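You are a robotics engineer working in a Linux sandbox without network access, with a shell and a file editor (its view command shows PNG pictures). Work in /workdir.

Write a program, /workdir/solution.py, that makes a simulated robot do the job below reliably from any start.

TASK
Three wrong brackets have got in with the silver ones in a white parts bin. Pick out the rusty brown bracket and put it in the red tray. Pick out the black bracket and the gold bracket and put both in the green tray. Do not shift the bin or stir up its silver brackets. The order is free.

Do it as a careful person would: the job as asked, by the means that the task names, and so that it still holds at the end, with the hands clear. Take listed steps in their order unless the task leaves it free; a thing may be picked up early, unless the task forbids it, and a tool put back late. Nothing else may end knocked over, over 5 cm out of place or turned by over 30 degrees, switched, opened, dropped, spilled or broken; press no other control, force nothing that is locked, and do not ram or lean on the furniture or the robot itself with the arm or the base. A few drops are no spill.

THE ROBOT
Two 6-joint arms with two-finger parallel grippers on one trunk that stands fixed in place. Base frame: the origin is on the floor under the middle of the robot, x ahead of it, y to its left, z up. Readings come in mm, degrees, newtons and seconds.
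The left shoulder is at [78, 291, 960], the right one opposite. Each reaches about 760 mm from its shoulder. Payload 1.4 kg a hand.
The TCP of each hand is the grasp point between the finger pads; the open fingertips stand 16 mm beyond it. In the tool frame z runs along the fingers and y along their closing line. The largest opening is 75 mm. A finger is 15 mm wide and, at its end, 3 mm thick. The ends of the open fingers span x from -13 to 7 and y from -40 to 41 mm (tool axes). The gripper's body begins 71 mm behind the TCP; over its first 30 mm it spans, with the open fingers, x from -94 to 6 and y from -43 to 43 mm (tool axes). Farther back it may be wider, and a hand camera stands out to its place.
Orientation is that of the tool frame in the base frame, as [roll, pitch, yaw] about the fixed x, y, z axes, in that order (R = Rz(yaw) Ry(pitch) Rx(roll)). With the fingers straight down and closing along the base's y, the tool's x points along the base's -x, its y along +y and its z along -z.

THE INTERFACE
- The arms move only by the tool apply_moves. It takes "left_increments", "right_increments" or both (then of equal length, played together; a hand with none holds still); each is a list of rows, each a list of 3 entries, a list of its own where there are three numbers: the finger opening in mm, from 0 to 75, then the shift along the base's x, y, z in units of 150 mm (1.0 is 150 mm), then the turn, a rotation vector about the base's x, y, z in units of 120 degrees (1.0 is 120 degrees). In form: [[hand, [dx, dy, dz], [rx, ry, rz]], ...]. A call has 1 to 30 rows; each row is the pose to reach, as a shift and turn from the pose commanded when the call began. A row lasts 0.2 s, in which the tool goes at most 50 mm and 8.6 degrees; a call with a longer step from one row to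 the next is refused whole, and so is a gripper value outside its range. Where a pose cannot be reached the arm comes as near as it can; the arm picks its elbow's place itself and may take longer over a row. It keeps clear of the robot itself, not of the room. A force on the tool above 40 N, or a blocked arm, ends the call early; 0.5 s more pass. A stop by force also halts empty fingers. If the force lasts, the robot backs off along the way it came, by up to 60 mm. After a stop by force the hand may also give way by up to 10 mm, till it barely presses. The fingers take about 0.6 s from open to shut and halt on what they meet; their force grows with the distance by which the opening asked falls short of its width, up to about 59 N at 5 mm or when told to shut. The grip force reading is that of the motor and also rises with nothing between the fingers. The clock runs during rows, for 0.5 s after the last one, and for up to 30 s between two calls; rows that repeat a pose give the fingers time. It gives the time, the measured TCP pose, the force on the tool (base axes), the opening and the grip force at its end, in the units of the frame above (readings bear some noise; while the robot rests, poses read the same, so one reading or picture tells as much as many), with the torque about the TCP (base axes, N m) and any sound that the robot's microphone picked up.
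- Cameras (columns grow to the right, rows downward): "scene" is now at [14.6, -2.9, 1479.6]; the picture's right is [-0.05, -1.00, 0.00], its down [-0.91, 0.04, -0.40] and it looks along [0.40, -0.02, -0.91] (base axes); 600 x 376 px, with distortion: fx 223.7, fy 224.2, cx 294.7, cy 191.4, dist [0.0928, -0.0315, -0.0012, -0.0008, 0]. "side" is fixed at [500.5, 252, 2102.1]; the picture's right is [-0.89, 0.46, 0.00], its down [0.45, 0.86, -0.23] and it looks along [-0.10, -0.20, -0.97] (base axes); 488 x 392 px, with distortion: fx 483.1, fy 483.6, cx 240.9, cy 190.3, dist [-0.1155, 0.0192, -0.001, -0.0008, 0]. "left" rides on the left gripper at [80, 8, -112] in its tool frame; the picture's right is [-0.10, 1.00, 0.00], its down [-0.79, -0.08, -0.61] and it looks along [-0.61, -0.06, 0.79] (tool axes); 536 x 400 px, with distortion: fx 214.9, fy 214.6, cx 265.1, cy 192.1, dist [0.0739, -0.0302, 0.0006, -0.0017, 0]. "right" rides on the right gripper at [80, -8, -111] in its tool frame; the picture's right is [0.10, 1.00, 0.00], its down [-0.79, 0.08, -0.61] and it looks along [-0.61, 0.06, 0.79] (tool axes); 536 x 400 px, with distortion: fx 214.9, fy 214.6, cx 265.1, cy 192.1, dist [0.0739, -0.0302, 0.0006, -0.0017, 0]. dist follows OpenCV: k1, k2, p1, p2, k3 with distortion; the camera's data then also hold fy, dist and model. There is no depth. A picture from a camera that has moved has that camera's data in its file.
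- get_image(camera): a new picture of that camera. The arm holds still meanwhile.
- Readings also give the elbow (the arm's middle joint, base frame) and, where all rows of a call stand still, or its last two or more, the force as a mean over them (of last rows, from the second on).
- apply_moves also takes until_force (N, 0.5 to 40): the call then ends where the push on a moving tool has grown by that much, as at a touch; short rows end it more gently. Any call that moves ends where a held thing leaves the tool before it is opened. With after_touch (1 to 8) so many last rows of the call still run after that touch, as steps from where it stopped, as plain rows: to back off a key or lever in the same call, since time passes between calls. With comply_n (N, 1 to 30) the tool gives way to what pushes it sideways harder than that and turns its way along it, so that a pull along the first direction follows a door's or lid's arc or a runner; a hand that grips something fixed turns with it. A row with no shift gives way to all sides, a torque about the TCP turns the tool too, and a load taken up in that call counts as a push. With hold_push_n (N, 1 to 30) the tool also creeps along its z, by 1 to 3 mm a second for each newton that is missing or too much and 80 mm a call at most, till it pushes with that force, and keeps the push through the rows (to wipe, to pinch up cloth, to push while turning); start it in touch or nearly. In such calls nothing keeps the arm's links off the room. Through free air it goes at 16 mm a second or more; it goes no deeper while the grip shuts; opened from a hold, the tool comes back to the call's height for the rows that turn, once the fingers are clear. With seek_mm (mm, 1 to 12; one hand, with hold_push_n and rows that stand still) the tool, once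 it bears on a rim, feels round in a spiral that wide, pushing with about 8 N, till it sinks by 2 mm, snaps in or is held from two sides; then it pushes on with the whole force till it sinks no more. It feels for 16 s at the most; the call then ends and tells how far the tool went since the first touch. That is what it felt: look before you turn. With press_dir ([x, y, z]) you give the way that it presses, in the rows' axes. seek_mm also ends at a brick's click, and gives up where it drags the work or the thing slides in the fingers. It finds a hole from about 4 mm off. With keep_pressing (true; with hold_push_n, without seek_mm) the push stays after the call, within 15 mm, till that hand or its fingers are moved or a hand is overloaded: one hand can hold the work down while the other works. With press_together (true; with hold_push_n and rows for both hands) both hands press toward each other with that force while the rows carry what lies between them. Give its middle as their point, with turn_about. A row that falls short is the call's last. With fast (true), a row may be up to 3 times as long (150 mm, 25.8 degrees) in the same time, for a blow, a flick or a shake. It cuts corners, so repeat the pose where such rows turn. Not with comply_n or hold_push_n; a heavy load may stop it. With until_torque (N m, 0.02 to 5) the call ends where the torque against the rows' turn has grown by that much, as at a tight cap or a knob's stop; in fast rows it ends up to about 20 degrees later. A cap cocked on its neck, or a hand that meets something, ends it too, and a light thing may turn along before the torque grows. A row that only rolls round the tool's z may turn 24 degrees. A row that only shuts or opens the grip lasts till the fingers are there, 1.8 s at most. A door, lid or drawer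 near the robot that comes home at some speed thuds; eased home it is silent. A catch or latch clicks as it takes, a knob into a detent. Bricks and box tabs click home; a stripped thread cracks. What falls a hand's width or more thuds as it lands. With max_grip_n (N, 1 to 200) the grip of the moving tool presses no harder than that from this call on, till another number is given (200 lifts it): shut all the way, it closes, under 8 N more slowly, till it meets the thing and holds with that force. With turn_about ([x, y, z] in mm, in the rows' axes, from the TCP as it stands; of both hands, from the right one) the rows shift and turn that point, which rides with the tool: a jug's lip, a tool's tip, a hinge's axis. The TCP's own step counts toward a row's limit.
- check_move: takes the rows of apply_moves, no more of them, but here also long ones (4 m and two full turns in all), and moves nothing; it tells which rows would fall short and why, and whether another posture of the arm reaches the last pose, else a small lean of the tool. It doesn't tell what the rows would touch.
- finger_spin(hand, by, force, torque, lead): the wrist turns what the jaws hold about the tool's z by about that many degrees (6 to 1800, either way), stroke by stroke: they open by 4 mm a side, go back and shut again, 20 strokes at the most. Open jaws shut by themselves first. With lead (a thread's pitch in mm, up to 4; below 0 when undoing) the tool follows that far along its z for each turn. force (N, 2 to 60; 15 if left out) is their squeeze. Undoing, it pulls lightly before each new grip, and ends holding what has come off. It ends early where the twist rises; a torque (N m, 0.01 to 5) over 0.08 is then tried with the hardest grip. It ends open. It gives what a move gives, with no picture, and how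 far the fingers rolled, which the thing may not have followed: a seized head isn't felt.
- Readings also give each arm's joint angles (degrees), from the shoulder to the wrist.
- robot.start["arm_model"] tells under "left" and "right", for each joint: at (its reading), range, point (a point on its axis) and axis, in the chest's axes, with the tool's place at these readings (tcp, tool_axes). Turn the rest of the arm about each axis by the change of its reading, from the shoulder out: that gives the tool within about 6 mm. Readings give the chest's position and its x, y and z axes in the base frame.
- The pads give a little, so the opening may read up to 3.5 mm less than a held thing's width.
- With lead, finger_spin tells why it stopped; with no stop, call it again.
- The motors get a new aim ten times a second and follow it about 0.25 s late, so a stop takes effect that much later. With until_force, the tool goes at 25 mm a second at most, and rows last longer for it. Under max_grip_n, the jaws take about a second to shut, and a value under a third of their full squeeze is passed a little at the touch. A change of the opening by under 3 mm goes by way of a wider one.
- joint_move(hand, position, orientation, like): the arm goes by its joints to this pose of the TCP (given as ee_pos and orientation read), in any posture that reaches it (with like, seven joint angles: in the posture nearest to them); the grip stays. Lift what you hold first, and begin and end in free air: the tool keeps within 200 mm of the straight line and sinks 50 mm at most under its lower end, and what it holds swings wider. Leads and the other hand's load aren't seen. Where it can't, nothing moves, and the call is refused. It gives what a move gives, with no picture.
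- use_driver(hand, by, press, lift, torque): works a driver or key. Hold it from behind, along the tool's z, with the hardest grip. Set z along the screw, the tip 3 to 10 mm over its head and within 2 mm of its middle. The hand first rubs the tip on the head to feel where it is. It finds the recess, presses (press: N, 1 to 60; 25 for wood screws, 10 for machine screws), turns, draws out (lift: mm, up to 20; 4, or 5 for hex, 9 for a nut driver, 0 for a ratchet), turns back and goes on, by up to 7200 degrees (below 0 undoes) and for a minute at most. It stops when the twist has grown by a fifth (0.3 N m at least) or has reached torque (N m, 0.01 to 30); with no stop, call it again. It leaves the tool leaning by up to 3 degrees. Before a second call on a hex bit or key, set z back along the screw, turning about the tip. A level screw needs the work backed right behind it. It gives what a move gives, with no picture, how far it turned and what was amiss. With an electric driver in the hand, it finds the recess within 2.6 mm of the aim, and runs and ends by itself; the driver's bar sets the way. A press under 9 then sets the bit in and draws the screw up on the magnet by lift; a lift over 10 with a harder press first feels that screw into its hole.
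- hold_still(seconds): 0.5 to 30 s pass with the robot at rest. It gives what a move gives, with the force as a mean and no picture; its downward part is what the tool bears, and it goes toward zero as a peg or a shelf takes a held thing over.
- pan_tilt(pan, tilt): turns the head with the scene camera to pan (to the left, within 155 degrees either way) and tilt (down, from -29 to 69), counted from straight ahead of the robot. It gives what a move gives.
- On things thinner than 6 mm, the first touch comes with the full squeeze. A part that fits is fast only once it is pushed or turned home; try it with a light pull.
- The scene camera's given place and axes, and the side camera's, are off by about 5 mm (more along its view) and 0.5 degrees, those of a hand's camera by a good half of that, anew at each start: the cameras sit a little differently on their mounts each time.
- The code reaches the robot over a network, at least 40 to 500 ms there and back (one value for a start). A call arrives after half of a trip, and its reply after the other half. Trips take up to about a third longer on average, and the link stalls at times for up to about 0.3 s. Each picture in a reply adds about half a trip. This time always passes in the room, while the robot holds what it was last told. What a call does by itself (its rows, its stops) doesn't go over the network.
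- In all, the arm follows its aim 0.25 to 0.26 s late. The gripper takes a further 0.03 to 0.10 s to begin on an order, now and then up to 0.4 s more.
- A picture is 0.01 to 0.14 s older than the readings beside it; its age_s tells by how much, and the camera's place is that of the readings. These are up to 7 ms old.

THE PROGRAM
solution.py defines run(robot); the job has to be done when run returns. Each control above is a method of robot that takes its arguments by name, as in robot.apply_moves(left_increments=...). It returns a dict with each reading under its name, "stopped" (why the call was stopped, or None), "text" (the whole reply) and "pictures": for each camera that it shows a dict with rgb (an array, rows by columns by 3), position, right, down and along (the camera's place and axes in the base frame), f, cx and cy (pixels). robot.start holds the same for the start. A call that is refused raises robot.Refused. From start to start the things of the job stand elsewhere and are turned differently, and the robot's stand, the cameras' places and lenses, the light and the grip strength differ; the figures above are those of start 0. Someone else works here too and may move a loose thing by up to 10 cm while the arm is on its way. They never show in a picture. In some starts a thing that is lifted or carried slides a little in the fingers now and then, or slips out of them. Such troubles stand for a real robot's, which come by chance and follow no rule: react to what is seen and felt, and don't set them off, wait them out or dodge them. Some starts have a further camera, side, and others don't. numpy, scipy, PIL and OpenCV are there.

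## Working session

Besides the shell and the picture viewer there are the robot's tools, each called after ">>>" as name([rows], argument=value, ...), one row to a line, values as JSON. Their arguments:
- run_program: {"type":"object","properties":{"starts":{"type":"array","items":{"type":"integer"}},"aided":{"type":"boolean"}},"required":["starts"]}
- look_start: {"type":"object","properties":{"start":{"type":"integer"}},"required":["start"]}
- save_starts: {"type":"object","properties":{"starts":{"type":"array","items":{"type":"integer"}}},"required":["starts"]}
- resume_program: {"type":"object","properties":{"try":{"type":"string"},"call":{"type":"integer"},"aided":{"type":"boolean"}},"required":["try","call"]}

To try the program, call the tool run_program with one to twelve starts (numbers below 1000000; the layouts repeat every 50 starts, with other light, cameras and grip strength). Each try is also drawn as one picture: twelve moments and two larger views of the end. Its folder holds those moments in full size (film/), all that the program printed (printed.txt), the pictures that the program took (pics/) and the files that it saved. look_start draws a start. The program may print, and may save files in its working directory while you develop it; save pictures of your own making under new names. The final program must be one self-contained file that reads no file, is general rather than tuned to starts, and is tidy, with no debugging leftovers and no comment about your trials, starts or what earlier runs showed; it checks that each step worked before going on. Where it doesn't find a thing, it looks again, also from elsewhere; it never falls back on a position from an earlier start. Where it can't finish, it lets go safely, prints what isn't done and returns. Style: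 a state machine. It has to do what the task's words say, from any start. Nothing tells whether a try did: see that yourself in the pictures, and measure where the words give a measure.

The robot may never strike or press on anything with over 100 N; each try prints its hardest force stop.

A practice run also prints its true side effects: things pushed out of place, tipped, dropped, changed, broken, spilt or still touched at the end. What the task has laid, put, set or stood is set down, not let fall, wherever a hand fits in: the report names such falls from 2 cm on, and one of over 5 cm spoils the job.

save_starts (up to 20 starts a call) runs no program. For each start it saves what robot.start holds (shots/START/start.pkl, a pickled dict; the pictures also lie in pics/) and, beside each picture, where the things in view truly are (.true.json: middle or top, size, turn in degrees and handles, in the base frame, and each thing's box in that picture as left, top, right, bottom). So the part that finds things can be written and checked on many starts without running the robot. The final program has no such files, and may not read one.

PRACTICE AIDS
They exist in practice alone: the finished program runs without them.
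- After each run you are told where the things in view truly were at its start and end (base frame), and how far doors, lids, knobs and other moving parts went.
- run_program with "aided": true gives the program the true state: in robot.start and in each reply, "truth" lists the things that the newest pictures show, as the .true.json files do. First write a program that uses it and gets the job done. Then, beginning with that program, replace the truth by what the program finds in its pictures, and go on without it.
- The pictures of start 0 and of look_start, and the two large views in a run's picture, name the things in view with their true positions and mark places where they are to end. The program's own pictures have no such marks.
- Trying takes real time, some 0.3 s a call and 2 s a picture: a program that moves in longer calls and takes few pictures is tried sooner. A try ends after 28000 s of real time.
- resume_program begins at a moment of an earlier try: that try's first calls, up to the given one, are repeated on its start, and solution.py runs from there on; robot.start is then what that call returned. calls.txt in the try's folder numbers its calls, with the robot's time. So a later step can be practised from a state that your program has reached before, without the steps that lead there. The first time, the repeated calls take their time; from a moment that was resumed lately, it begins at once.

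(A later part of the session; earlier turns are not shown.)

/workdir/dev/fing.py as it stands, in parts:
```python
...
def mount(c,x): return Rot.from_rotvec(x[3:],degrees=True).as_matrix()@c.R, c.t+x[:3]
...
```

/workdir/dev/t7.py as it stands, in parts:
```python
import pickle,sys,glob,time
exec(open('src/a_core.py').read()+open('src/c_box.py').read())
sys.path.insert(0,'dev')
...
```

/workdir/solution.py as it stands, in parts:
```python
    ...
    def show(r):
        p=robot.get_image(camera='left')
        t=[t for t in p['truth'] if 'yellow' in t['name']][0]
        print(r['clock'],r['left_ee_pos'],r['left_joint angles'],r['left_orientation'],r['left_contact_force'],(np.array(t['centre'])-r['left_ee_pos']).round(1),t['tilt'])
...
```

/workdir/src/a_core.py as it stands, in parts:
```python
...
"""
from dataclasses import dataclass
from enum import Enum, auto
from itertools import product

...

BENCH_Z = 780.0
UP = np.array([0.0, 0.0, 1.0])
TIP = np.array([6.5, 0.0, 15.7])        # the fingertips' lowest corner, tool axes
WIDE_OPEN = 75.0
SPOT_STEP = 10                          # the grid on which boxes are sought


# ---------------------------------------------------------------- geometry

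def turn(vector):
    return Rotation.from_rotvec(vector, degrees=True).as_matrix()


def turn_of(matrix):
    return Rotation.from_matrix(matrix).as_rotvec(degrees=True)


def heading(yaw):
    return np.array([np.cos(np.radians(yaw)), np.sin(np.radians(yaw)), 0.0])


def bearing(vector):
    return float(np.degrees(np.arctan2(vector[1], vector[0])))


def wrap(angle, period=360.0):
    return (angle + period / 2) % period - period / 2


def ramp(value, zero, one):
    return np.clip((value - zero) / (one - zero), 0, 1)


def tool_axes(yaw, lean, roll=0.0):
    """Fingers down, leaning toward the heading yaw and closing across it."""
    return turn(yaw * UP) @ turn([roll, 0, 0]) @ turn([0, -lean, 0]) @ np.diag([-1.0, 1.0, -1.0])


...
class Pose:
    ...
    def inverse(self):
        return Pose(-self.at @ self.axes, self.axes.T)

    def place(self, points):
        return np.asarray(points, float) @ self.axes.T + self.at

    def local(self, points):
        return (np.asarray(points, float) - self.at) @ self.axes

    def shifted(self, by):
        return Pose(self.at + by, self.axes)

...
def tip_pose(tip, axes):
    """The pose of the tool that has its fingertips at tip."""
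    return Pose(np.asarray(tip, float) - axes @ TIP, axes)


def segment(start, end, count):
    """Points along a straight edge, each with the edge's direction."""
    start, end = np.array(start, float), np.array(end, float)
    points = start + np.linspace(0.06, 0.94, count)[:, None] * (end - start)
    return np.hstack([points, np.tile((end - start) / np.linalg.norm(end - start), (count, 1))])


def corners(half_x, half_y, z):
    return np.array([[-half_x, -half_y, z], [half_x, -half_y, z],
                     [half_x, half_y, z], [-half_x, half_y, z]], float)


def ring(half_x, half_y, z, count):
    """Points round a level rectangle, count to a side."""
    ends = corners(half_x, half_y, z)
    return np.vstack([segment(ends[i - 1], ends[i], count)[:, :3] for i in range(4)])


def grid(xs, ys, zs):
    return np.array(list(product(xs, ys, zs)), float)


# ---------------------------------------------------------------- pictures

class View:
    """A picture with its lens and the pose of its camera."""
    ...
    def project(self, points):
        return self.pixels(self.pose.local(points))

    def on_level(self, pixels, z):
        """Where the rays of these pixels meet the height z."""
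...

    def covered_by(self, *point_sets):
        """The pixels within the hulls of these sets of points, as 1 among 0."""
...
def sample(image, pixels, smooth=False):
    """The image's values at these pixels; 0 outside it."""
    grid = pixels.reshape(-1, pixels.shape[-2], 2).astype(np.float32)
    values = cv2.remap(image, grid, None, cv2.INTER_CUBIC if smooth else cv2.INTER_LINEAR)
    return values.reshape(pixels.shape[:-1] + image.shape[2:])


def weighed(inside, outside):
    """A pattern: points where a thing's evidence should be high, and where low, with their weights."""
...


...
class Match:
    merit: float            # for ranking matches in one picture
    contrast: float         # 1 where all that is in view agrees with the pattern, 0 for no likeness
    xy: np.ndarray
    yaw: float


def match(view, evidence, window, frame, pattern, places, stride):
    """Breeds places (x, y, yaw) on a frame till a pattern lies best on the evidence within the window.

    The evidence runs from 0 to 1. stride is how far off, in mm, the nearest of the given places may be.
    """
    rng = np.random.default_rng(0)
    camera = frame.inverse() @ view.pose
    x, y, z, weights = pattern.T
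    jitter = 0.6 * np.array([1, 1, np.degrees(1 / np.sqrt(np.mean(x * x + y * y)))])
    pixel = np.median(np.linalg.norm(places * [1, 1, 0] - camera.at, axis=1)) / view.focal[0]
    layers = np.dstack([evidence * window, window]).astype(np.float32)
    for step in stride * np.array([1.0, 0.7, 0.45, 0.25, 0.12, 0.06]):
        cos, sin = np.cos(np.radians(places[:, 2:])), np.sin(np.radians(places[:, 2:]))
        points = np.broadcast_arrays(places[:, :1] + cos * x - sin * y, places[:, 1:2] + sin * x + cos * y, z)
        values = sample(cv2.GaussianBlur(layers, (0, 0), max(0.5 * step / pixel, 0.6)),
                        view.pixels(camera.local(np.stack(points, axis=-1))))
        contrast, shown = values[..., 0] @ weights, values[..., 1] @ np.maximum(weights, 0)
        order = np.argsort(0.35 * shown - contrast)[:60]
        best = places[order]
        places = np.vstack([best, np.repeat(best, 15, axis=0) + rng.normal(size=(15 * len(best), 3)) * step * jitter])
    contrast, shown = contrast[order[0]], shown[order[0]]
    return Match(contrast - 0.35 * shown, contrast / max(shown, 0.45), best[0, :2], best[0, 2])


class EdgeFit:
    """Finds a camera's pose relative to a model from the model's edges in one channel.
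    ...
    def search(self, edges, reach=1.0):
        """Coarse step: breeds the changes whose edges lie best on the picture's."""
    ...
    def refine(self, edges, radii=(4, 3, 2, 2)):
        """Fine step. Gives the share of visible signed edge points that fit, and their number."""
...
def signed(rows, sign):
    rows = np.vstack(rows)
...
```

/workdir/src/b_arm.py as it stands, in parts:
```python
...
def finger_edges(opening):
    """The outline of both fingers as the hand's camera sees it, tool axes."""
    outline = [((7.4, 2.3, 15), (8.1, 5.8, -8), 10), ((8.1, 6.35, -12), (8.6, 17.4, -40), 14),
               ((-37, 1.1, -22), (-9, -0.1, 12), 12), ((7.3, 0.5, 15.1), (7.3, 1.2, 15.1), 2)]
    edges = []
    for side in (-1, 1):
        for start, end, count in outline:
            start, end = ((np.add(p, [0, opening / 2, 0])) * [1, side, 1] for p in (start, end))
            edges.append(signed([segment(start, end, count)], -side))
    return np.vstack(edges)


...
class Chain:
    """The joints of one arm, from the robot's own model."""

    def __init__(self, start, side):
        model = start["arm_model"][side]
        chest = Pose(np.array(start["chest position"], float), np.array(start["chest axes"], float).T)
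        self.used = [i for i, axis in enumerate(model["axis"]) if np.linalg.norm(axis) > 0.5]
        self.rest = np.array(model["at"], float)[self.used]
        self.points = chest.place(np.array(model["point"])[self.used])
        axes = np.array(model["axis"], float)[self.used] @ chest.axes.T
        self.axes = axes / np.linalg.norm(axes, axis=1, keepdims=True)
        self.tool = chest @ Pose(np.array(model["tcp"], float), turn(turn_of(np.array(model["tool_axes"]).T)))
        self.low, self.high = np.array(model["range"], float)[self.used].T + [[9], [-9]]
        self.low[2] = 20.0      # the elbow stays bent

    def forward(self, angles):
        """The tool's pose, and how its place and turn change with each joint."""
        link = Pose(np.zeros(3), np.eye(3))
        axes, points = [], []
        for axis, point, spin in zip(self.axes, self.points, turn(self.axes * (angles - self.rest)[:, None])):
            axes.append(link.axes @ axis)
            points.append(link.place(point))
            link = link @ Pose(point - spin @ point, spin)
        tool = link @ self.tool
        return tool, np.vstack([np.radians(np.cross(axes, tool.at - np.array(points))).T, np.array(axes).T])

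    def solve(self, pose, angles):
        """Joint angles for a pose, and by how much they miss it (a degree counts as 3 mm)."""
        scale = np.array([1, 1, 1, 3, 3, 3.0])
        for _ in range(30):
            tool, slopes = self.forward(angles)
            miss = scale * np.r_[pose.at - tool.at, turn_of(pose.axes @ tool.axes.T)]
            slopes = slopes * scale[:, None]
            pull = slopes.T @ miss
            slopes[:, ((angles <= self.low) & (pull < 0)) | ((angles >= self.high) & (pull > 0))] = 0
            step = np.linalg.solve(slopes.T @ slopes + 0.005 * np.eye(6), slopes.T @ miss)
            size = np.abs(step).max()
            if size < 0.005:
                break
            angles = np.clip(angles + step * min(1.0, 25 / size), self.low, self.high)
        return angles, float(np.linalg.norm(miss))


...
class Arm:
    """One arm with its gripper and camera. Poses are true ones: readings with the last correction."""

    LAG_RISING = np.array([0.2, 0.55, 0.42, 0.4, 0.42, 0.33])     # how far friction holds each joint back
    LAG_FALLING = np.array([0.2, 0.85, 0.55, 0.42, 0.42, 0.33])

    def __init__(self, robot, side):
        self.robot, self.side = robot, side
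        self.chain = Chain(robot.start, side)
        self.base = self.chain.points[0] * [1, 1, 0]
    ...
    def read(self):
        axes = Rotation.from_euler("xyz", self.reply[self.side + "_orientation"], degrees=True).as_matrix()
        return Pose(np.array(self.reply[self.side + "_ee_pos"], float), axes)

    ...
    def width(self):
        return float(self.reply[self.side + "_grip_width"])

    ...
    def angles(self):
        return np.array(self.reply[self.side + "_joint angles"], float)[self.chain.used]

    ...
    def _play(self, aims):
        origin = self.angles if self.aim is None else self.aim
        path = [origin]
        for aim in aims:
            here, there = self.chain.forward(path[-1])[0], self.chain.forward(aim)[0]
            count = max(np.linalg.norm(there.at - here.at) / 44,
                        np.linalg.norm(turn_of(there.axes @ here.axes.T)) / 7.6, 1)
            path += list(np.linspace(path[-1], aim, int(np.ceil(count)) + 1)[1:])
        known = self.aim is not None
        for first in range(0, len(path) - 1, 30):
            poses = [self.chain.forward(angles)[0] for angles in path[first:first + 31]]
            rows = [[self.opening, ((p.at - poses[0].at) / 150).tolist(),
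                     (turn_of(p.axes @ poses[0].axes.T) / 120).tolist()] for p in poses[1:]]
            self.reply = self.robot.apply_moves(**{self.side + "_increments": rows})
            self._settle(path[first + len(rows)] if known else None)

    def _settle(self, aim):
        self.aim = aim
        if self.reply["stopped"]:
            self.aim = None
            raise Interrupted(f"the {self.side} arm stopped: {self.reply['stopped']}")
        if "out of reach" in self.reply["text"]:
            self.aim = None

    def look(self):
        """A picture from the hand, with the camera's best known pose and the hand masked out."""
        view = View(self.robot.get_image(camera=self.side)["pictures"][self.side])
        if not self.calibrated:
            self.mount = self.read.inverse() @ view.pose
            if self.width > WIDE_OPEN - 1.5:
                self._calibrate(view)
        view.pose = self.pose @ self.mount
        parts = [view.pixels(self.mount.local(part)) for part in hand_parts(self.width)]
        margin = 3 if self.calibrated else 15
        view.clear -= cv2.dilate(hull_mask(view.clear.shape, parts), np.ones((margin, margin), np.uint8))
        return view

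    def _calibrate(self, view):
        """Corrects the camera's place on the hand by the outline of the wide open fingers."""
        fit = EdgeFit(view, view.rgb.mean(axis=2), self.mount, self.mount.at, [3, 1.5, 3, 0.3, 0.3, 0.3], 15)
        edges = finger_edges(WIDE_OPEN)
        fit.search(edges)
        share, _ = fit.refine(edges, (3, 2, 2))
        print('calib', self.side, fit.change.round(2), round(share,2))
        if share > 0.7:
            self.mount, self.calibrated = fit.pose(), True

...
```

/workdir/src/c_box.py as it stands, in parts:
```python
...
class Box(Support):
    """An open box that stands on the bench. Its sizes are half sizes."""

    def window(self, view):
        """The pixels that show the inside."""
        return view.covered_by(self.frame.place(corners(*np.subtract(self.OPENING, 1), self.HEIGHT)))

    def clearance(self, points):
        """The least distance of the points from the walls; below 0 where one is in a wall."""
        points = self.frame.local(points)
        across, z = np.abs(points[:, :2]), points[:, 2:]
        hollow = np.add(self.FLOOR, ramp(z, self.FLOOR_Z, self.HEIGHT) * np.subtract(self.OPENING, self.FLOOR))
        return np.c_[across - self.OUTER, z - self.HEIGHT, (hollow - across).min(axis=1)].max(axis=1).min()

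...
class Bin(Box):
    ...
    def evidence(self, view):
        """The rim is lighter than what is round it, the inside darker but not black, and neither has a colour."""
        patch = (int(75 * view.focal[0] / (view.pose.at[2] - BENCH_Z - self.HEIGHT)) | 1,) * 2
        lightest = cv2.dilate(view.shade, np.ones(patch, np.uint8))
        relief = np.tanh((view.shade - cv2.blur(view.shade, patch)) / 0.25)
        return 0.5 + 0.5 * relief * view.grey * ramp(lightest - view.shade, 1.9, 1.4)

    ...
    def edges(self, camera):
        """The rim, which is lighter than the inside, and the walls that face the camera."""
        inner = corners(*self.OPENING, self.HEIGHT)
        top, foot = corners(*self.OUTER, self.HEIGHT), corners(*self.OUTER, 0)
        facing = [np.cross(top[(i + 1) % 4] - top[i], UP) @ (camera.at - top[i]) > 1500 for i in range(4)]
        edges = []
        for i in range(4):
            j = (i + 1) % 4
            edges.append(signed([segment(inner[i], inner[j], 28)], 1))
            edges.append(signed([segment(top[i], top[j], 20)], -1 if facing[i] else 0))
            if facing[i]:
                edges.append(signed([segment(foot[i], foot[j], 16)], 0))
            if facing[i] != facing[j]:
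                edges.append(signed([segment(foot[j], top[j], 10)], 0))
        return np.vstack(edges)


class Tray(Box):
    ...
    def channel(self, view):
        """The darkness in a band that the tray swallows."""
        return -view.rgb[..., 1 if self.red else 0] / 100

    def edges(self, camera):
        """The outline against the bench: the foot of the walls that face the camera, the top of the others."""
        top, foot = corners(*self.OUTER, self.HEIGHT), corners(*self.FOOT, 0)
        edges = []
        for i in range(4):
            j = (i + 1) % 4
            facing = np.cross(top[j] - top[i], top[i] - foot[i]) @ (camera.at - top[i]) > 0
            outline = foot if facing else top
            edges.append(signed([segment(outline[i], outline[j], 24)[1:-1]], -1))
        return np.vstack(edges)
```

View /workdir/dev/m.png

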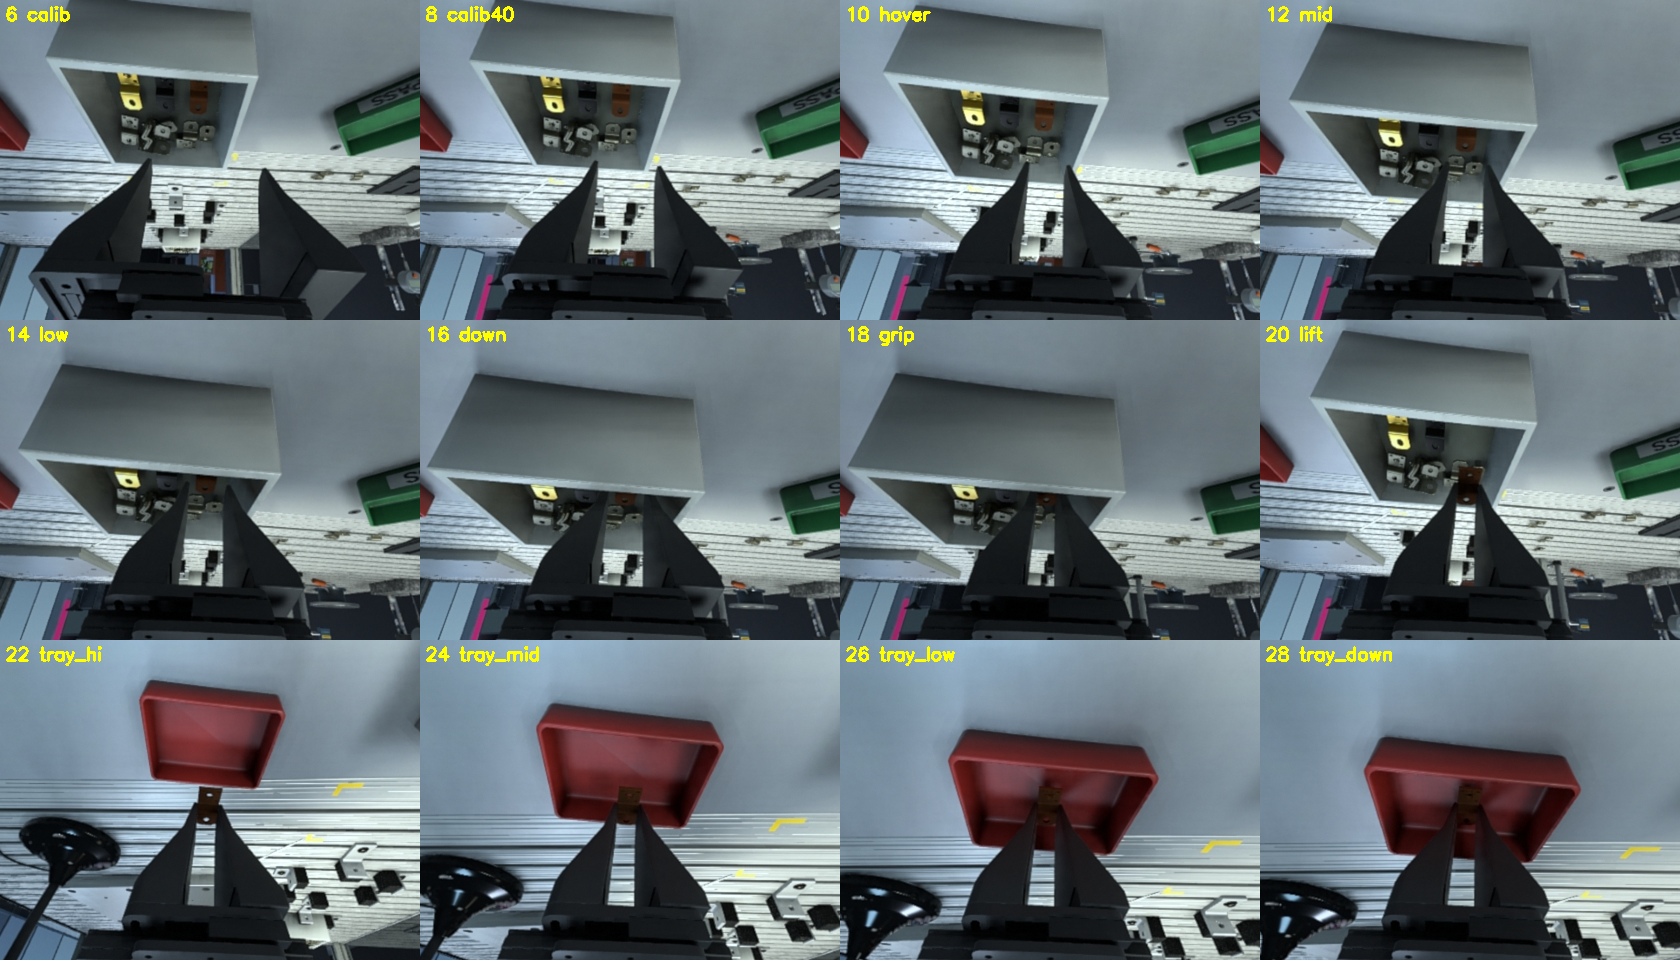

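```bash
cd /workdir && cp -r src src_v1 && python - <<'E'
import re
p='src/a_core.py'; s=open(p).read()
s=s.replace('''from dataclasses import dataclass
from enum import Enum, auto
''','''import heapq
from dataclasses import dataclass
from enum import Enum, auto
''')
s=s.replace('''BENCH_Z = 780.0
UP = np.array([0.0, 0.0, 1.0])
TIP = np.array([6.5, 0.0, 15.7])        # the fingertips' lowest corner, tool axes
WIDE_OPEN = 75.0
SPOT_STEP = 10                          # the grid on which boxes are sought
''','''BENCH_Z = 780.0
TRAVEL_Z = BENCH_Z + 108                # the fingertips' height on the way, well over the bin
UP = np.array([0.0, 0.0, 1.0])
TIP = np.array([6.5, 0.0, 17.8])        # the fingertips' lowest corner, tool axes
WIDE_OPEN = 75.0
REACH = 700.0                           # from an arm's base, along the bench
SEEK_STEP = 10                          # the grid on which boxes are sought


class Setback(Exception):
    """A step didn't work."""
''')
s=s.replace('''def tool_axes(yaw, lean, roll=0.0):
    """Fingers down, leaning toward the heading yaw and closing across it."""
    return turn(yaw * UP) @ turn([roll, 0, 0]) @ turn([0, -lean, 0]) @ np.diag([-1.0, 1.0, -1.0])
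''','''def distance(a, b):
    """Along the bench."""
    return np.linalg.norm(np.asarray(a)[..., :2] - np.asarray(b)[..., :2], axis=-1)


def tool_axes(yaw, lean):
    """Fingers down, leaning toward the heading yaw and closing across it."""
    return turn(yaw * UP) @ turn([0, -lean, 0]) @ np.diag([-1.0, 1.0, -1.0])
''')
s=s.replace('''    grid = pixels.reshape(-1, pixels.shape[-2], 2).astype(np.float32)
    values = cv2.remap(image, grid, None,''','''    table = pixels.reshape(-1, pixels.shape[-2], 2).astype(np.float32)
    values = cv2.remap(image, table, None,''')
s=s.replace('''    contrast: float         # 1 where all that is in view agrees with the pattern, 0 for no likeness
''','''    contrast: float         # 1 where all that is in view agrees with the pattern, 0 for no likeness
    whole: bool             # nothing of the pattern is hidden
''')
s=s.replace('''    contrast, shown = contrast[order[0]], shown[order[0]]
    return Match(contrast - 0.35 * shown, contrast / max(shown, 0.45), best[0, :2], best[0, 2])
''','''    contrast, shown, whole = contrast[order[0]], shown[order[0]], values[order[0], :, 1].min() > 0.5
    return Match(contrast - 0.35 * shown, contrast / max(shown, 0.45), whole, best[0, :2], best[0, 2])
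''')
open(p,'w').write(s)
E
cat > src/b_box.py <<'E'


# ---------------------------------------------------------------- the bin, the trays and the bench

class Support:
    """What a bracket can lie on. Its own axes have their origin on the bench; its sizes are half sizes."""

    FLOOR_Z = 0.0
    BLACK_IS_DARKER_BY = -0.35      # than the floor, at least; its sheen can outdo a shaded floor

    def __init__(self, name, xy=None):
        self.name, self.xy, self.yaw = name, xy, 0.0

    @property
    def frame(self):
        return Pose(np.array([*self.xy, BENCH_Z]), turn(self.yaw * UP))

    def floor_points(self):
        return grid(*(np.linspace(-half, half, 7) for half in self.FLOOR), [self.FLOOR_Z + 2])


class Patch(Support):
    """A square of the bench."""

    FLOOR = (70.0, 70.0)
    BLACK_IS_DARKER_BY = 0.8

    def __init__(self, xy, boxes):
        super().__init__("bench", xy)
        self.boxes = boxes

    def window(self, view):
        """The pixels that show the square and its margin."""
        tiles = [self.frame.place(corners(20, 20, 0) + middle)
                 for middle in grid(range(-100, 101, 40), range(-100, 101, 40), [0])]
        solids = [box.frame.place(np.vstack([corners(*box.OUTER, z) for z in (0, box.HEIGHT)])) for box in self.boxes]
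        return view.covered_by(*tiles) * (1 - view.covered_by(*solids))


class Box(Support):
    """An open box that stands on the bench."""

    def __init__(self, name):
        super().__init__(name)
        self.certainty = 0.0        # that it stands at xy; 1 is sure

    def window(self, view):
        """The pixels that show the inside."""
        return view.covered_by(self.frame.place(corners(*np.subtract(self.OPENING, 1), self.HEIGHT)))

    def clearance(self, points):
        """The least distance of the points from the walls; below 0 where one is in a wall."""
        points = self.frame.local(points)
        across, z = np.abs(points[:, :2]), points[:, 2:]
        hollow = np.add(self.FLOOR, ramp(z, self.FLOOR_Z, self.HEIGHT) * np.subtract(self.OPENING, self.FLOOR))
        return np.c_[across - self.OUTER, z - self.HEIGHT, (hollow - across).min(axis=1)].max(axis=1).min()

    def hides(self, points, eye):
        """Which of the points lie behind a wall."""
        points, eye = self.frame.local(points), self.frame.local(eye)
        at_rim = np.abs(points + (eye - points) * (self.HEIGHT - points[:, 2:]) / (eye[2] - points[:, 2:]))[:, :2]
        inside = (np.abs(points[:, :2]) < self.OUTER).all(axis=1)
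        return np.where(inside, (at_rim > self.OPENING).any(axis=1), (at_rim < self.OUTER).all(axis=1))

    def matches(self, view, points):
        """Up to three likely places of the box near these points of the bench."""
        evidence = self.evidence(view)
        bench = Pose(BENCH_Z * UP, np.eye(3))
        middles = bench.place(np.c_[points, np.full(len(points), (self.FLOOR_Z + self.HEIGHT) / 2)])
        hints = cv2.GaussianBlur((evidence - 0.5) * self.MIDDLE * view.clear, (0, 0), 3)
        points = points[(sample(hints, view.project(middles)[None])[0] > 0) & (view.pose.local(middles)[:, 2] > 50)]
        found = []
        while len(points) and len(found) < 3:
            places = np.array([(*xy, yaw) for xy in points[::len(points) // 4000 + 1] for yaw in self.YAWS])
            best = match(view, evidence, view.clear, bench, self.PATTERN, places, SEEK_STEP)
            if best.contrast < 0.3:
                break
            found.append(best)
            points = points[distance(points, best.xy) > 70]
        return found

    def frames(self, found):
        """The frames that fit a match, each turned as little as may be from the one known."""
        return [Pose(np.array([*found.xy, BENCH_Z]), turn((self.yaw + wrap(found.yaw + twin - self.yaw, 180)) * UP))
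                for twin in self.TWINS]

    def seek(self, view, points):
        """Takes the place that a view from afar shows, if that is surer than the one known."""
        for found in self.matches(view, points):
            for frame in self.frames(found):
                certainty = self.rate(view, found, frame)
                if certainty > self.certainty:
                    self.certainty, self.xy, self.yaw = certainty, found.xy, bearing(frame.axes[:, 0])


class Bin(Box):
    OUTER, OPENING, FLOOR = (60.0, 63.5), (54.5, 58.0), (41.0, 45.0)
    HEIGHT, FLOOR_Z = 66.0, 40.0
    PATTERN = weighed(ring(58, 61, 66, 9), np.vstack([ring(49, 52, 66, 7), ring(25, 25, 50, 3)]))
    MIDDLE, YAWS, TWINS = -1, range(0, 90, 15), (0, 90)      # it is nearly square
    LEAST_STEP = 0.04

    def evidence(self, view):
        """The rim is lighter than what is round it, the inside darker but not black, and neither has a colour."""
        patch = (int(75 * view.focal[0] / (view.pose.at[2] - BENCH_Z - self.HEIGHT)) | 1,) * 2
        lightest = cv2.dilate(view.shade, np.ones(patch, np.uint8))
        relief = np.tanh((view.shade - cv2.blur(view.shade, patch)) / 0.25)
        return 0.5 + 0.5 * relief * view.grey * ramp(lightest - view.shade, 1.9, 1.4)

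    def rate(self, view, found, frame):
        camera = frame.inverse() @ view.pose
        fit = EdgeFit(view, self.channel(view), camera, self.HEIGHT * UP, [3, 3, 2, 0.3, 0.3, 2], self.LEAST_STEP)
        share, count = fit.refine(self.edges(camera), (2, 1.5, 1.5))
        return share / 0.9 * min(found.contrast / 0.45, count / 80, 1)

    def channel(self, view):
        return view.shade

    def edges(self, camera):
        """The rim, which is lighter than the inside, and the walls that face the camera."""
        inner = corners(*self.OPENING, self.HEIGHT)
        top, foot = corners(*self.OUTER, self.HEIGHT), corners(*self.OUTER, 0)
        facing = [np.cross(top[(i + 1) % 4] - top[i], UP) @ (camera.at - top[i]) > 1500 for i in range(4)]
        edges = []
        for i in range(4):
            j = (i + 1) % 4
            edges.append(signed([segment(inner[i], inner[j], 28)], 1))
            edges.append(signed([segment(top[i], top[j], 20)], -1 if facing[i] else 0))
            if facing[i]:
                edges.append(signed([segment(foot[i], foot[j], 16)], 0))
            if facing[i] != facing[j]:
                edges.append(signed([segment(foot[j], top[j], 10)], 0))
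        return np.vstack(edges)


class Tray(Box):
    OUTER, OPENING, FLOOR, FOOT = (52.5, 37.5), (49.5, 34.5), (48.0, 33.0), (51.0, 36.0)
    HEIGHT, FLOOR_Z = 28.0, 3.8
    PATTERN = weighed(np.vstack([ring(48, 33, 26, 6), ring(46, 31, 6, 4), ring(20, 12, 4, 2)]),
                      np.vstack([ring(60, 45, 28, 6), ring(59, 44, 0, 6)]))
    MIDDLE, YAWS, TWINS = 1, range(0, 180, 30), (0,)
    LEAST_STEP = 0.06

    def __init__(self, colour):
        super().__init__(colour + " tray")
        self.red = colour == "red"

    def evidence(self, view):
        redness, yellowness = view.red_over_green, view.green_over_blue
        tint = np.minimum(redness, redness + yellowness) if self.red else np.minimum(-redness, yellowness)
        return ramp(tint, 0.15, 0.35)

    def rate(self, view, found, frame):
        return found.contrast / 0.5

    def channel(self, view):
        """The darkness in a band that the tray swallows."""
        return -view.rgb[..., 1 if self.red else 0] / 100

    def edges(self, camera):
        """The outline against the bench: the foot of the walls that face the camera, the top of the others."""
        top, foot = corners(*self.OUTER, self.HEIGHT), corners(*self.FOOT, 0)
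        edges = []
        for i in range(4):
            j = (i + 1) % 4
            facing = np.cross(top[j] - top[i], top[i] - foot[i]) @ (camera.at - top[i]) > 0
            outline = foot if facing else top
            edges.append(signed([segment(outline[i], outline[j], 24)[1:-1]], -1))
        return np.vstack(edges)
E
cat > src/c_bracket.py <<'E'


# ---------------------------------------------------------------- the brackets

def bracket_pattern(axes):
    """A bracket, 34 by 14 by 9 and bent like a Z, as it rests on a floor after being turned by axes."""
    def flats(us, vs):
        points = grid(us, vs, [0])
        points[:, 2] = np.where(points[:, 0] > 0, 4.2, -3.2)
        return points

    lengths = [-15.5, -12, -6, -2, 2, 6, 12, 15.5]
    inside = np.vstack([flats(lengths, [-5.6, 5.6]), flats([-15.5, -2, 2, 15.5], [-2, 2]),
                        grid([0], [-5.6, 0, 5.6], [0])])
    outside = np.vstack([flats(lengths, [-9, 9]), flats([-19.5, 19.5], [-5, -2, 2, 5])])
    inside, outside = inside @ axes.T, outside @ axes.T
    lift = (1.3 - inside[:, 2].min()) * UP
    return weighed(inside + lift, outside + lift)


@dataclass
class Spot:
    """Where a bracket lies or is to lie, in the axes of its support."""
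    support: Support
    xy: np.ndarray
    yaw: float

    @property
    def frame(self):
        return self.support.frame @ Pose(np.array([*self.xy, self.support.FLOOR_Z]), turn(self.yaw * UP))

    def clearance(self, points):
        """The least distance of the points from a bracket that lies here."""
        return (np.abs(self.frame.local(points)) - [17, 7, 10]).max(axis=1).min()


class Bracket:
    RESTS = [(bracket_pattern(np.eye(3)), 1.0), (bracket_pattern(turn([0, 24, 0])), 0.96),     # pattern, weight
             (bracket_pattern(turn([90, 0, 0])), 0.9), (bracket_pattern(turn([-90, 0, 0])), 0.9)]
    OUTLINE = ring(17, 7, 0, 4)
    LEAST_CONTRAST = 0.5

    def __init__(self, colour, tray):
        self.colour, self.tray = colour, tray
        self.spot = None            # where it was last seen or set down
        self.may_stay = False       # if it is found in its tray: it was set down there
        self.done = False
        self.troubles = []          # what went wrong with it
        self.failed_grips = []      # their places and closing lines
        self.unfit_arms = []

    def evidence(self, view, window, support):
        """How much each pixel looks like this bracket, from 0 to 1."""
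        red, yellow = view.red_over_green, view.green_over_blue
        if self.colour == "gold":
            return ramp(yellow, 0.2, 0.35) * ramp(red, -0.35, -0.15) * ramp(yellow - 1.6 * red, -0.05, 0.15)
        if self.colour == "rusty":
            return ramp(red, 0.15, 0.3) * ramp(yellow - 1.6 * red, 0.1, -0.1) * ramp(yellow - 0.2 * red, 0.0, 0.15)
        darker = np.median(view.shade[window > 0]) - view.shade
        bluer = np.median(yellow[window > 0]) - yellow
        return view.grey * ramp(darker - support.BLACK_IS_DARKER_BY, -0.1, 0.1) * ramp(darker + 7 * bluer, 0.25, 0.7)

    def sight(self, view, support, near=None):
        """The best match for this bracket on a support, or near a spot on it; None if there is no good one."""
        window = support.window(view) * view.clear
        if window.sum() < 300:
            return None
        evidence = self.evidence(view, window, support)
        floor = support.frame.shifted(support.FLOOR_Z * UP)
        blobs = cv2.GaussianBlur(evidence * window, (0, 0), 1.5) - cv2.GaussianBlur(evidence * window, (0, 0), 20)
        pixels = np.argwhere(blobs > 0.3)[:, ::-1]
        if len(pixels) < 20:
            return None
        points = floor.local(view.on_level(pixels, floor.at[2] + 5))[:, :2]
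        if near is not None:
            points = np.vstack([near.xy, points[distance(points, near.xy) < 20]])
        rng = np.random.default_rng(0)
        places = np.c_[rng.choice(points, 4000) + rng.normal(size=(4000, 2)) * 3, rng.uniform(-180, 180, 4000)]
        best, _ = max(((match(view, evidence, window, floor, pattern, places, 4.0), weight)
                       for pattern, weight in self.RESTS), key=lambda pair: pair[0].merit * pair[1])
        return best if best.contrast > self.LEAST_CONTRAST else None
E
cat > src/d_arm.py <<'E'


# ---------------------------------------------------------------- the arms

def finger_edges(opening):
    """The outline of both fingers as the hand's camera sees it, tool axes."""
    outline = [((7.4, 2.3, 15), (8.1, 5.8, -8), 10), ((8.1, 6.35, -12), (8.6, 17.4, -40), 14),
               ((-37, 1.1, -22), (-9, -0.1, 12), 12), ((7.3, 0.5, 15.1), (7.3, 1.2, 15.1), 2)]
    edges = []
    for side in (-1, 1):
        for start, end, count in outline:
            start, end = (np.add(p, [0, opening / 2, 0]) * [1, side, 1] for p in (start, end))
            edges.append(signed([segment(start, end, count)], -side))
    return np.vstack(edges)


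def hand_parts(opening):
    """The corners of the hand's convex parts, tool axes; four at one end of each, then four at the other."""
    sections = {16: (-7, 2.5), -10: (-30, 6), -47: (-62, 24), -60: (-70, 30)}    # z: far x, thickness
    parts = []
    for side in (-1, 1):
        rings = [[(x, side * (opening / 2 + y), z) for x in (8, far) for y in (0, thick if x > 0 else 2)]
                 for z, (far, thick) in sections.items()]
        parts += [np.array(a + b, float) for a, b in zip(rings, rings[1:])]
    return parts + [grid([10, -94], [-45, 45], [-54, -100])]


def hand_points(opening):
    """Points all along the hand's edges and on its camera, tool axes."""
    edges = [np.linspace(part[:4], part[4:], 8).reshape(-1, 3) for part in hand_parts(opening)]
    return np.vstack(edges + [grid([60, 80, 100], [-30, 0, 30], [-95])])


class Chain:
    """The joints of one arm, from the robot's own model."""

    ELBOW = 2

    def __init__(self, start, side):
        model = start["arm_model"][side]
        chest = Pose(np.array(start["chest position"], float), np.array(start["chest axes"], float).T)
        self.used = [i for i, axis in enumerate(model["axis"]) if np.linalg.norm(axis) > 0.5]
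        self.rest = np.array(model["at"], float)[self.used]
        self.points = chest.place(np.array(model["point"])[self.used])
        axes = np.array(model["axis"], float)[self.used] @ chest.axes.T
        self.axes = axes / np.linalg.norm(axes, axis=1, keepdims=True)
        self.tool = chest @ Pose(np.array(model["tcp"], float), turn(turn_of(np.array(model["tool_axes"]).T)))
        self.low, self.high = np.array(model["range"], float)[self.used].T + [[9], [-9]]
        self.low[self.ELBOW] = 22.0     # a straight arm is hard to steer

    def forward(self, angles):
        """The tool's pose, and how its place and turn change with each joint."""
        link = Pose(np.zeros(3), np.eye(3))
        axes, points = [], []
        for axis, point, spin in zip(self.axes, self.points, turn(self.axes * (angles - self.rest)[:, None])):
            axes.append(link.axes @ axis)
            points.append(link.place(point))
            link = link @ Pose(point - spin @ point, spin)
        tool = link @ self.tool
        return tool, np.vstack([np.radians(np.cross(axes, tool.at - np.array(points))).T, np.array(axes).T])

    def solve(self, pose, angles):
        """Joint angles for a pose, and by how much they miss it (a degree counts as 3 mm)."""
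        scale = np.array([1, 1, 1, 3, 3, 3.0])
        for _ in range(30):
            tool, slopes = self.forward(angles)
            miss = scale * np.r_[pose.at - tool.at, turn_of(pose.axes @ tool.axes.T)]
            slopes = slopes * scale[:, None]
            pull = slopes.T @ miss
            slopes[:, ((angles <= self.low) & (pull < 0)) | ((angles >= self.high) & (pull > 0))] = 0
            step = np.linalg.solve(slopes.T @ slopes + 0.005 * np.eye(6), slopes.T @ miss)
            size = np.abs(step).max()
            if size < 0.005:
                break
            angles = np.clip(angles + step * min(1.0, 25 / size), self.low, self.high)
        return angles, float(np.linalg.norm(miss))


class Arm:
    """One arm with its gripper and camera. Poses are true ones: readings with the last correction."""

    LAG_RISING = np.array([0.2, 0.55, 0.42, 0.4, 0.42, 0.33])     # how far friction holds each joint back
    LAG_FALLING = np.array([0.2, 0.85, 0.55, 0.42, 0.42, 0.33])
    JOINT_STEP = np.array([5, 3.5, 4, 5, 5, 7])                   # in a row, so that the arm doesn't swing

    def __init__(self, robot, side):
        self.robot, self.side = robot, side
        self.chain = Chain(robot.start, side)
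        self.base = self.chain.points[0] * [1, 1, 0]
        self.reply = robot.start
        self.opening = WIDE_OPEN
        self.aim = None                     # the commanded joint angles, where they are known
        self.level = np.eye(3)              # the reading's error of tilt ...
        self.rise = 0.0                     # ... and of height
        self.corrected_at = None
        self.mount = self.read.inverse() @ View(robot.start["pictures"][side]).pose     # the camera, tool axes
        self.calibrated = False

    @property
    def read(self):
        axes = Rotation.from_euler("xyz", self.reply[self.side + "_orientation"], degrees=True).as_matrix()
        return Pose(np.array(self.reply[self.side + "_ee_pos"], float), axes)

    @property
    def pose(self):
        return Pose(self.read.at + self.rise * UP, self.level @ self.read.axes)

    @property
    def tip(self):
        return self.pose.place(TIP)

    @property
    def width(self):
        return float(self.reply[self.side + "_grip_width"])

    @property
    def holding(self):
        return self.opening == 0 and self.width > 3

    @property
    def angles(self):
        return np.array(self.reply[self.side + "_joint angles"], float)[self.chain.used]

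    def as_read(self, pose):
        return Pose(pose.at - self.rise * UP, self.level.T @ pose.axes)

    # Planning

    def cheapest(self, options):
        """Of options (cost, poses to go through, plan), the plan that costs least with the arm's strain."""
        queue = [(cost, False, i) for i, (cost, _, _) in enumerate(options)]
        heapq.heapify(queue)
        checks = 25
        while queue and checks:
            cost, strained, i = heapq.heappop(queue)
            _, poses, plan = options[i]
            if not strained:
                strain = self._strain(poses)
                if strain < np.inf:
                    heapq.heappush(queue, (cost + strain, True, i))
            elif self._allows(poses):
                return plan
            else:
                checks -= 1
        return None

    def _strain(self, poses):
        """Grows as the elbow straightens and as joints near their ends."""
        angles, worst = self.angles, 0.0
        for pose in poses:
            angles, miss = self.chain.solve(self.as_read(pose), angles)
            if miss > 1:
                return np.inf
            room = np.minimum(angles - self.chain.low, self.chain.high - angles)
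            worst = max(worst, 0.02 * max(55 - angles[Chain.ELBOW], 0) ** 2 + 0.5 * np.maximum(12 - room, 0).sum())
        return worst

    def _allows(self, poses):
        path = self._path(poses, 40.0)
        rows = self._rows([self._origin()] + [path[i] for i in np.unique(np.linspace(0, len(path) - 1, 30, dtype=int))])
        return "every row is in reach" in self.robot.check_move(**rows)["text"]

    def _path(self, poses, step):
        """Joint angles along arcs through the poses, with a soft start and end on each."""
        last = self.read
        path = [self.chain.solve(last, self.angles)[0]]
        for goal in map(self.as_read, poses):
            count = max(np.linalg.norm(goal.at - last.at) / step, np.linalg.norm(turn_of(goal.axes @ last.axes.T)) / 6)
            for phase in np.linspace(0, np.pi, int(1.4 * count) + 2)[1:]:
                path.append(self.chain.solve(last.toward(goal, (1 - np.cos(phase)) / 2, self.base), path[-1])[0])
            last = goal
        return path

    def _origin(self):
        return self.angles if self.aim is None else self.aim

    def _rows(self, path):
        origin, *poses = (self.chain.forward(angles)[0] for angles in path)
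        return {self.side + "_increments": [[self.opening, ((pose.at - origin.at) / 150).tolist(),
                                             (turn_of(pose.axes @ origin.axes.T) / 120).tolist()] for pose in poses]}

    # Moving

    def move(self, pose, step, opening=None):
        """Goes to a pose by about step mm a row, each joint led by its friction's lag."""
        self.opening = self.opening if opening is None else opening
        now, *path = self._path([pose], step)
        aims = []
        for angles in path:
            moved = np.clip((angles - now) / 0.15, -1, 1)
            aims.append(angles + moved * np.where(moved > 0, self.LAG_RISING, self.LAG_FALLING))
            now = np.clip(now, angles - 0.15, angles + 0.15)
        self._play(aims + aims[-1:])

    def grip(self, opening):
        self.opening = opening
        self._play([self._origin()] * 2)

    def lift(self):
        if self.tip[2] < TRAVEL_Z - 12:
            self.move(self.pose.shifted((TRAVEL_Z - self.tip[2]) * UP), 14)

    def travel(self, pose, opening=None):
        self.lift()
        if self.aim is None:
            self._take_aim()
        self.move(pose, 36, opening)

    def park(self, swing=45):
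        """Draws the hand back, up and outward, where it hides least."""
        yaw = swing * np.sign(self.base[1])
        pose = Pose(self.base + 230 * heading(yaw) + (BENCH_Z + 220) * UP, tool_axes(yaw, 15))
        if np.linalg.norm(self.pose.at - pose.at) > 30:
            self.travel(pose)

    def _take_aim(self):
        """Commands the present pose outright, as rows count from the last command."""
        angles = self.chain.solve(self.read, self.angles)[0]
        pose = self.chain.forward(angles)[0]
        self._accept(angles, self.robot.joint_move(
            hand=self.side, position=pose.at.tolist(), like=list(self.reply[self.side + "_joint angles"]),
            orientation=Rotation.from_matrix(pose.axes).as_euler("xyz", degrees=True).tolist()))

    def _play(self, aims):
        path = [self._origin()]
        for aim in aims:
            here, there = self.chain.forward(path[-1])[0], self.chain.forward(aim)[0]
            count = max(np.linalg.norm(there.at - here.at) / 46, np.linalg.norm(turn_of(there.axes @ here.axes.T)) / 8,
                        *np.abs(aim - path[-1]) / self.JOINT_STEP, 1)
            path += list(np.linspace(path[-1], aim, int(np.ceil(count)) + 1)[1:])
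        for first in range(0, len(path) - 1, 30):
            part = path[first:first + 31]
            self._accept(None if self.aim is None else part[-1], self.robot.apply_moves(**self._rows(part)))

    def _accept(self, aim, reply):
        self.aim, self.reply = aim, reply
        if reply["stopped"] or "out of reach" in reply["text"]:
            self.aim = None
            raise Setback(f"the {self.side} arm stopped short ({reply['stopped'] or 'out of reach'})")

    # Seeing

    def look(self):
        """A picture from the hand, with the camera's best known pose and the hand masked out."""
        view = View(self.robot.get_image(camera=self.side)["pictures"][self.side])
        if not self.calibrated and self.width > WIDE_OPEN - 1.5:
            self._calibrate(view)
        view.pose = self.pose @ self.mount
        margin = np.ones((3, 3) if self.calibrated else (15, 15), np.uint8)
        view.clear -= cv2.dilate(view.covered_by(*map(self.pose.place, hand_parts(self.width))), margin)
        return view

    def _calibrate(self, view):
        """Corrects the camera's place on the hand by the outline of the wide open fingers."""
        fit = EdgeFit(view, view.rgb.mean(axis=2), self.mount, self.mount.at, [3, 1.5, 3, 0.3, 0.3, 0.3], 15)
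        edges = finger_edges(WIDE_OPEN)
        fit.search(edges)
        if fit.refine(edges, (3, 2, 2))[0] > 0.75:
            self.mount, self.calibrated = fit.pose(), True

    def locate(self, view, box):
        """Fits a box to the picture, and by it corrects the box's pose and the arm's. False if it isn't there."""
        moved = np.inf if self.corrected_at is None else np.linalg.norm(self.read.at - self.corrected_at)
        share, tool = self._fit(view, box, box.frame, np.clip(moved / 200, 0.3, 1))
        if share < 0.85:
            steps = np.arange(-140, 141, SEEK_STEP)
            found = box.matches(view, box.xy + grid(steps, steps, [0])[:, :2])
            frames = [box.frame] + [frame for each in found for frame in box.frames(each)]
            share, tool = max([(share, tool)] + [self._fit(view, box, frame, 1) for frame in frames],
                              key=lambda fit: fit[0])
        if share < 0.65:
            return False
        spin = self.read.axes @ tool.axes.T
        box.yaw = bearing([spin[0, 0] + spin[1, 1], spin[1, 0] - spin[0, 1]])
        box.xy = (self.read.at - turn(box.yaw * UP) @ tool.at)[:2]
        tool = box.frame @ tool
        self.level, self.rise = tool.axes @ self.read.axes.T, tool.at[2] - self.read.at[2]
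        self.corrected_at = self.read.at
        view.pose = self.pose @ self.mount
        return True

    def _fit(self, view, box, frame, doubt):
        """The share of the box's edges that fit, and the tool's pose in the box's axes."""
        tool = frame.inverse() @ self.pose
        fit = EdgeFit(view, box.channel(view), tool @ self.mount, tool.at,
                      doubt * np.array([9, 9, 5, 2.5, 2.5, 3.5]), box.LEAST_STEP)
        fit.search(box.edges(fit.pose())[::2])
        fit.refine(box.edges(fit.pose()), (4, 3))
        share, count = fit.refine(box.edges(fit.pose()), (2, 2))
        return share * min(count / 40, 1), fit.pose() @ self.mount.inverse()
E
rm src/b_arm.py src/c_box.py src/d_bracket.py
cat > src/e_job.py <<'E'


# ---------------------------------------------------------------- plans

@dataclass
class Reach:
    """A way to bring the fingertips down on a spot."""
    spot: Spot
    yaw: float          # of the hand, from the spot's
    lean: float
    opening: float

    def pose(self, gap):
        return self.spot.frame @ tip_pose(gap * UP - 2 * heading(self.yaw), tool_axes(self.yaw, self.lean))

    @property
    def overhead(self):
        return TRAVEL_Z - self.spot.frame.at[2]

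    def option(self, cost, obstacles, load=np.empty((0, 3))):
        """This reach as an option for Arm.cheapest, the dearer the nearer it comes to an obstacle."""
        points = self.pose(0).place(np.vstack([hand_points(self.opening), load]))
        room = min(obstacle.clearance(points) for obstacle in obstacles)
        if room < -3:
            return []
        return [(cost + 3 * max(5 - room, 0) + 0.5 * max(15 - room, 0), [self.pose(self.overhead), self.pose(0)], self)]


@dataclass
class Lead:
    """Points on a support, in its axes, where a bracket has yet to be looked for."""
    support: Support
    points: np.ndarray
    looks: int = 3
    close: bool = False     # they surround a bracket that was seen in part


def in_plain_view(points, camera, boxes):
    """Which points a hand's camera shows on the near side of its fingers."""
    x, y, z = camera.local(points).T
    plain = (np.abs(x) < 0.9 * z) & (-0.8 * z < y) & (y < -0.1 * z)
    return plain & ~np.any([box.hides(points, camera.at) for box in boxes], axis=0)


def lookout_options(arm, lead, boxes):
    """Poses of the hand from which to view a lead, the cheaper the more of it they show."""
    points = lead.support.frame.place(lead.points)
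    middle = points.mean(axis=0)
    options = []
    for swing, lean, extra, aim in product((0, -30, 30), (5, 15, 25, 35), (0, 40, 80), (6, 14, 22)):
        yaw = bearing(middle - arm.base) + swing
        pose = tip_pose((TRAVEL_Z + extra) * UP, tool_axes(yaw, lean))
        eye = pose.place(arm.mount.at)
        back = (eye[2] - middle[2]) * np.tan(np.radians(lean + aim))
        pose = pose.shifted((middle - back * heading(yaw) - eye) * [1, 1, 0])
        shown = in_plain_view(points, pose @ arm.mount, boxes).mean()
        if shown > 0.2:
            options.append((40 * (1 - shown) + 0.04 * extra + 0.02 * abs(swing) + 0.1 * abs(lean - 15), [pose], pose))
    return options


def grip_options(bracket, obstacles):
    """Grips across the bracket or, at a price, on its ends; one that failed costs more."""
    options = []
    for yaw, slack, lean in product((0, 90, 180, 270), (11, 7), range(6, 43, 3)):
        endwise = yaw % 180 != 0
        reach = Reach(bracket.spot, yaw, lean, (34 if endwise else 14) + slack)
        pose = reach.pose(0)
        failures = sum(distance(pose.at, failed.at) < 12 and abs(pose.axes[:, 1] @ failed.axes[:, 1]) > 0.8
                       for failed in bracket.failed_grips)
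        options += reach.option(12 * endwise + 8 * (slack < 11) + 0.2 * abs(lean - 15) + 8 * failures, obstacles)
    return options


def set_down_options(arm, support, obstacles, load, grip, leave_room):
    """Ways to set a load down on a support, if possible with the lean at which it was gripped."""
    radial = bearing(support.frame.at - arm.base) - support.yaw
    options = []
    for x, y, swing, lean in product((-22, 0, 22), (-6, 0, 6), (0, -20, 20, -40, 40), range(6, 43, 6)):
        reach = Reach(Spot(support, np.array([x, y], float), radial + swing), 0, lean, grip.opening)
        cost = 0.2 * abs(lean - grip.lean) + 0.04 * abs(swing) + 20 * (leave_room and x == 0)
        options += reach.option(cost, obstacles, load)
    return options


# ---------------------------------------------------------------- the job

class State(Enum):
    SURVEY = auto()         # find the bin and the trays
    CHOOSE = auto()         # the next bracket, and the arm for it
    LOOK_OUT = auto()       # bring the camera to where the bracket may be
    INSPECT = auto()        # is it there? In its tray, it is done
    APPROACH = auto()
    DESCEND = auto()
    GRIP = auto()
    CARRY = auto()
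    LOWER = auto()
    RELEASE = auto()
    RECOVER = auto()        # after a setback
    FINISH = auto()
    END = auto()


class Job:
    PATIENCE = 8            # setbacks with one bracket till it is given up

    def __init__(self, robot):
        self.robot = robot
        self.arms = [Arm(robot, side) for side in ("left", "right")]
        self.bin, red, green = Bin("bin"), Tray("red"), Tray("green")
        self.all_boxes = [self.bin, red, green]
        self.brackets = [Bracket("rusty", red), Bracket("gold", green), Bracket("black", green)]
        self.bracket, self.arm = self.brackets[0], self.arms[0]
        self.leads = []
        self.reach = None       # the one under way
        self.held_by = None     # the reach by which the bracket in the hand was gripped ...
        self.load = None        # ... and that bracket's outline, tool axes

    def run(self):
        state = State.SURVEY
        while state is not State.END:
            try:
                state = getattr(self, state.name.lower())()
            except (Setback, self.robot.Refused) as trouble:
                self.bracket.troubles.append(str(trouble))
                stuck = len(self.bracket.troubles) > 2 * self.PATIENCE
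                state = State.FINISH if stuck else State.RECOVER

    @property
    def boxes(self):
        """Those that have been found."""
        return [box for box in self.all_boxes if box.xy is not None]

    def obstacles(self):
        return self.boxes + [other.spot for other in self.brackets if other.done]

    def worth_trying(self, bracket):
        return not bracket.done and len(bracket.troubles) <= self.PATIENCE and bracket.tray.xy is not None

    # Finding things

    def overviews(self):
        """Views of the bench, from ever other places."""
        first_pan = self.robot.start["head pan, tilt"][0]
        for swing, pan in ((45, first_pan), (0, first_pan + 40), (85, first_pan - 40)):
            for arm in self.arms:
                arm.park(swing)
            self.robot.pan_tilt(pan=pan, tilt=58)
            for camera in ("scene", "side"):
                if camera in self.robot.start["pictures"]:
                    yield View(self.robot.get_image(camera=camera)["pictures"][camera])
            for arm in self.arms:
                yield arm.look()

    def survey(self):
        points = grid(range(-100, 800, SEEK_STEP), range(-900, 900, SEEK_STEP), [0])[:, :2]
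        nearest = np.min([distance(points, arm.base) for arm in self.arms], axis=0)
        points = points[(150 < nearest) & (nearest < REACH) & (distance(points, [0, 0]) > 250)]
        for view in self.overviews():
            for box in self.all_boxes:
                if box.certainty < 1:
                    box.seek(view, points)
            if all(box.certainty >= 1 for box in self.all_boxes):
                break
        if self.bin.xy is None:
            return State.FINISH
        for box in self.boxes:
            box.certainty = 1.0
        return State.CARRY if self.arm.holding else State.CHOOSE

    def see(self, support):
        """A picture from the hand, with the arm's pose corrected by the support or by a box near it."""
        view = self.arm.look()
        if isinstance(support, Patch):
            box = min(self.boxes, key=lambda each: distance(each.xy, self.arm.tip))
            if in_plain_view(box.frame.place(corners(*box.OUTER, box.HEIGHT)), view.pose, []).sum() > 2:
                self.arm.locate(view, box)
        elif not self.arm.locate(view, support):
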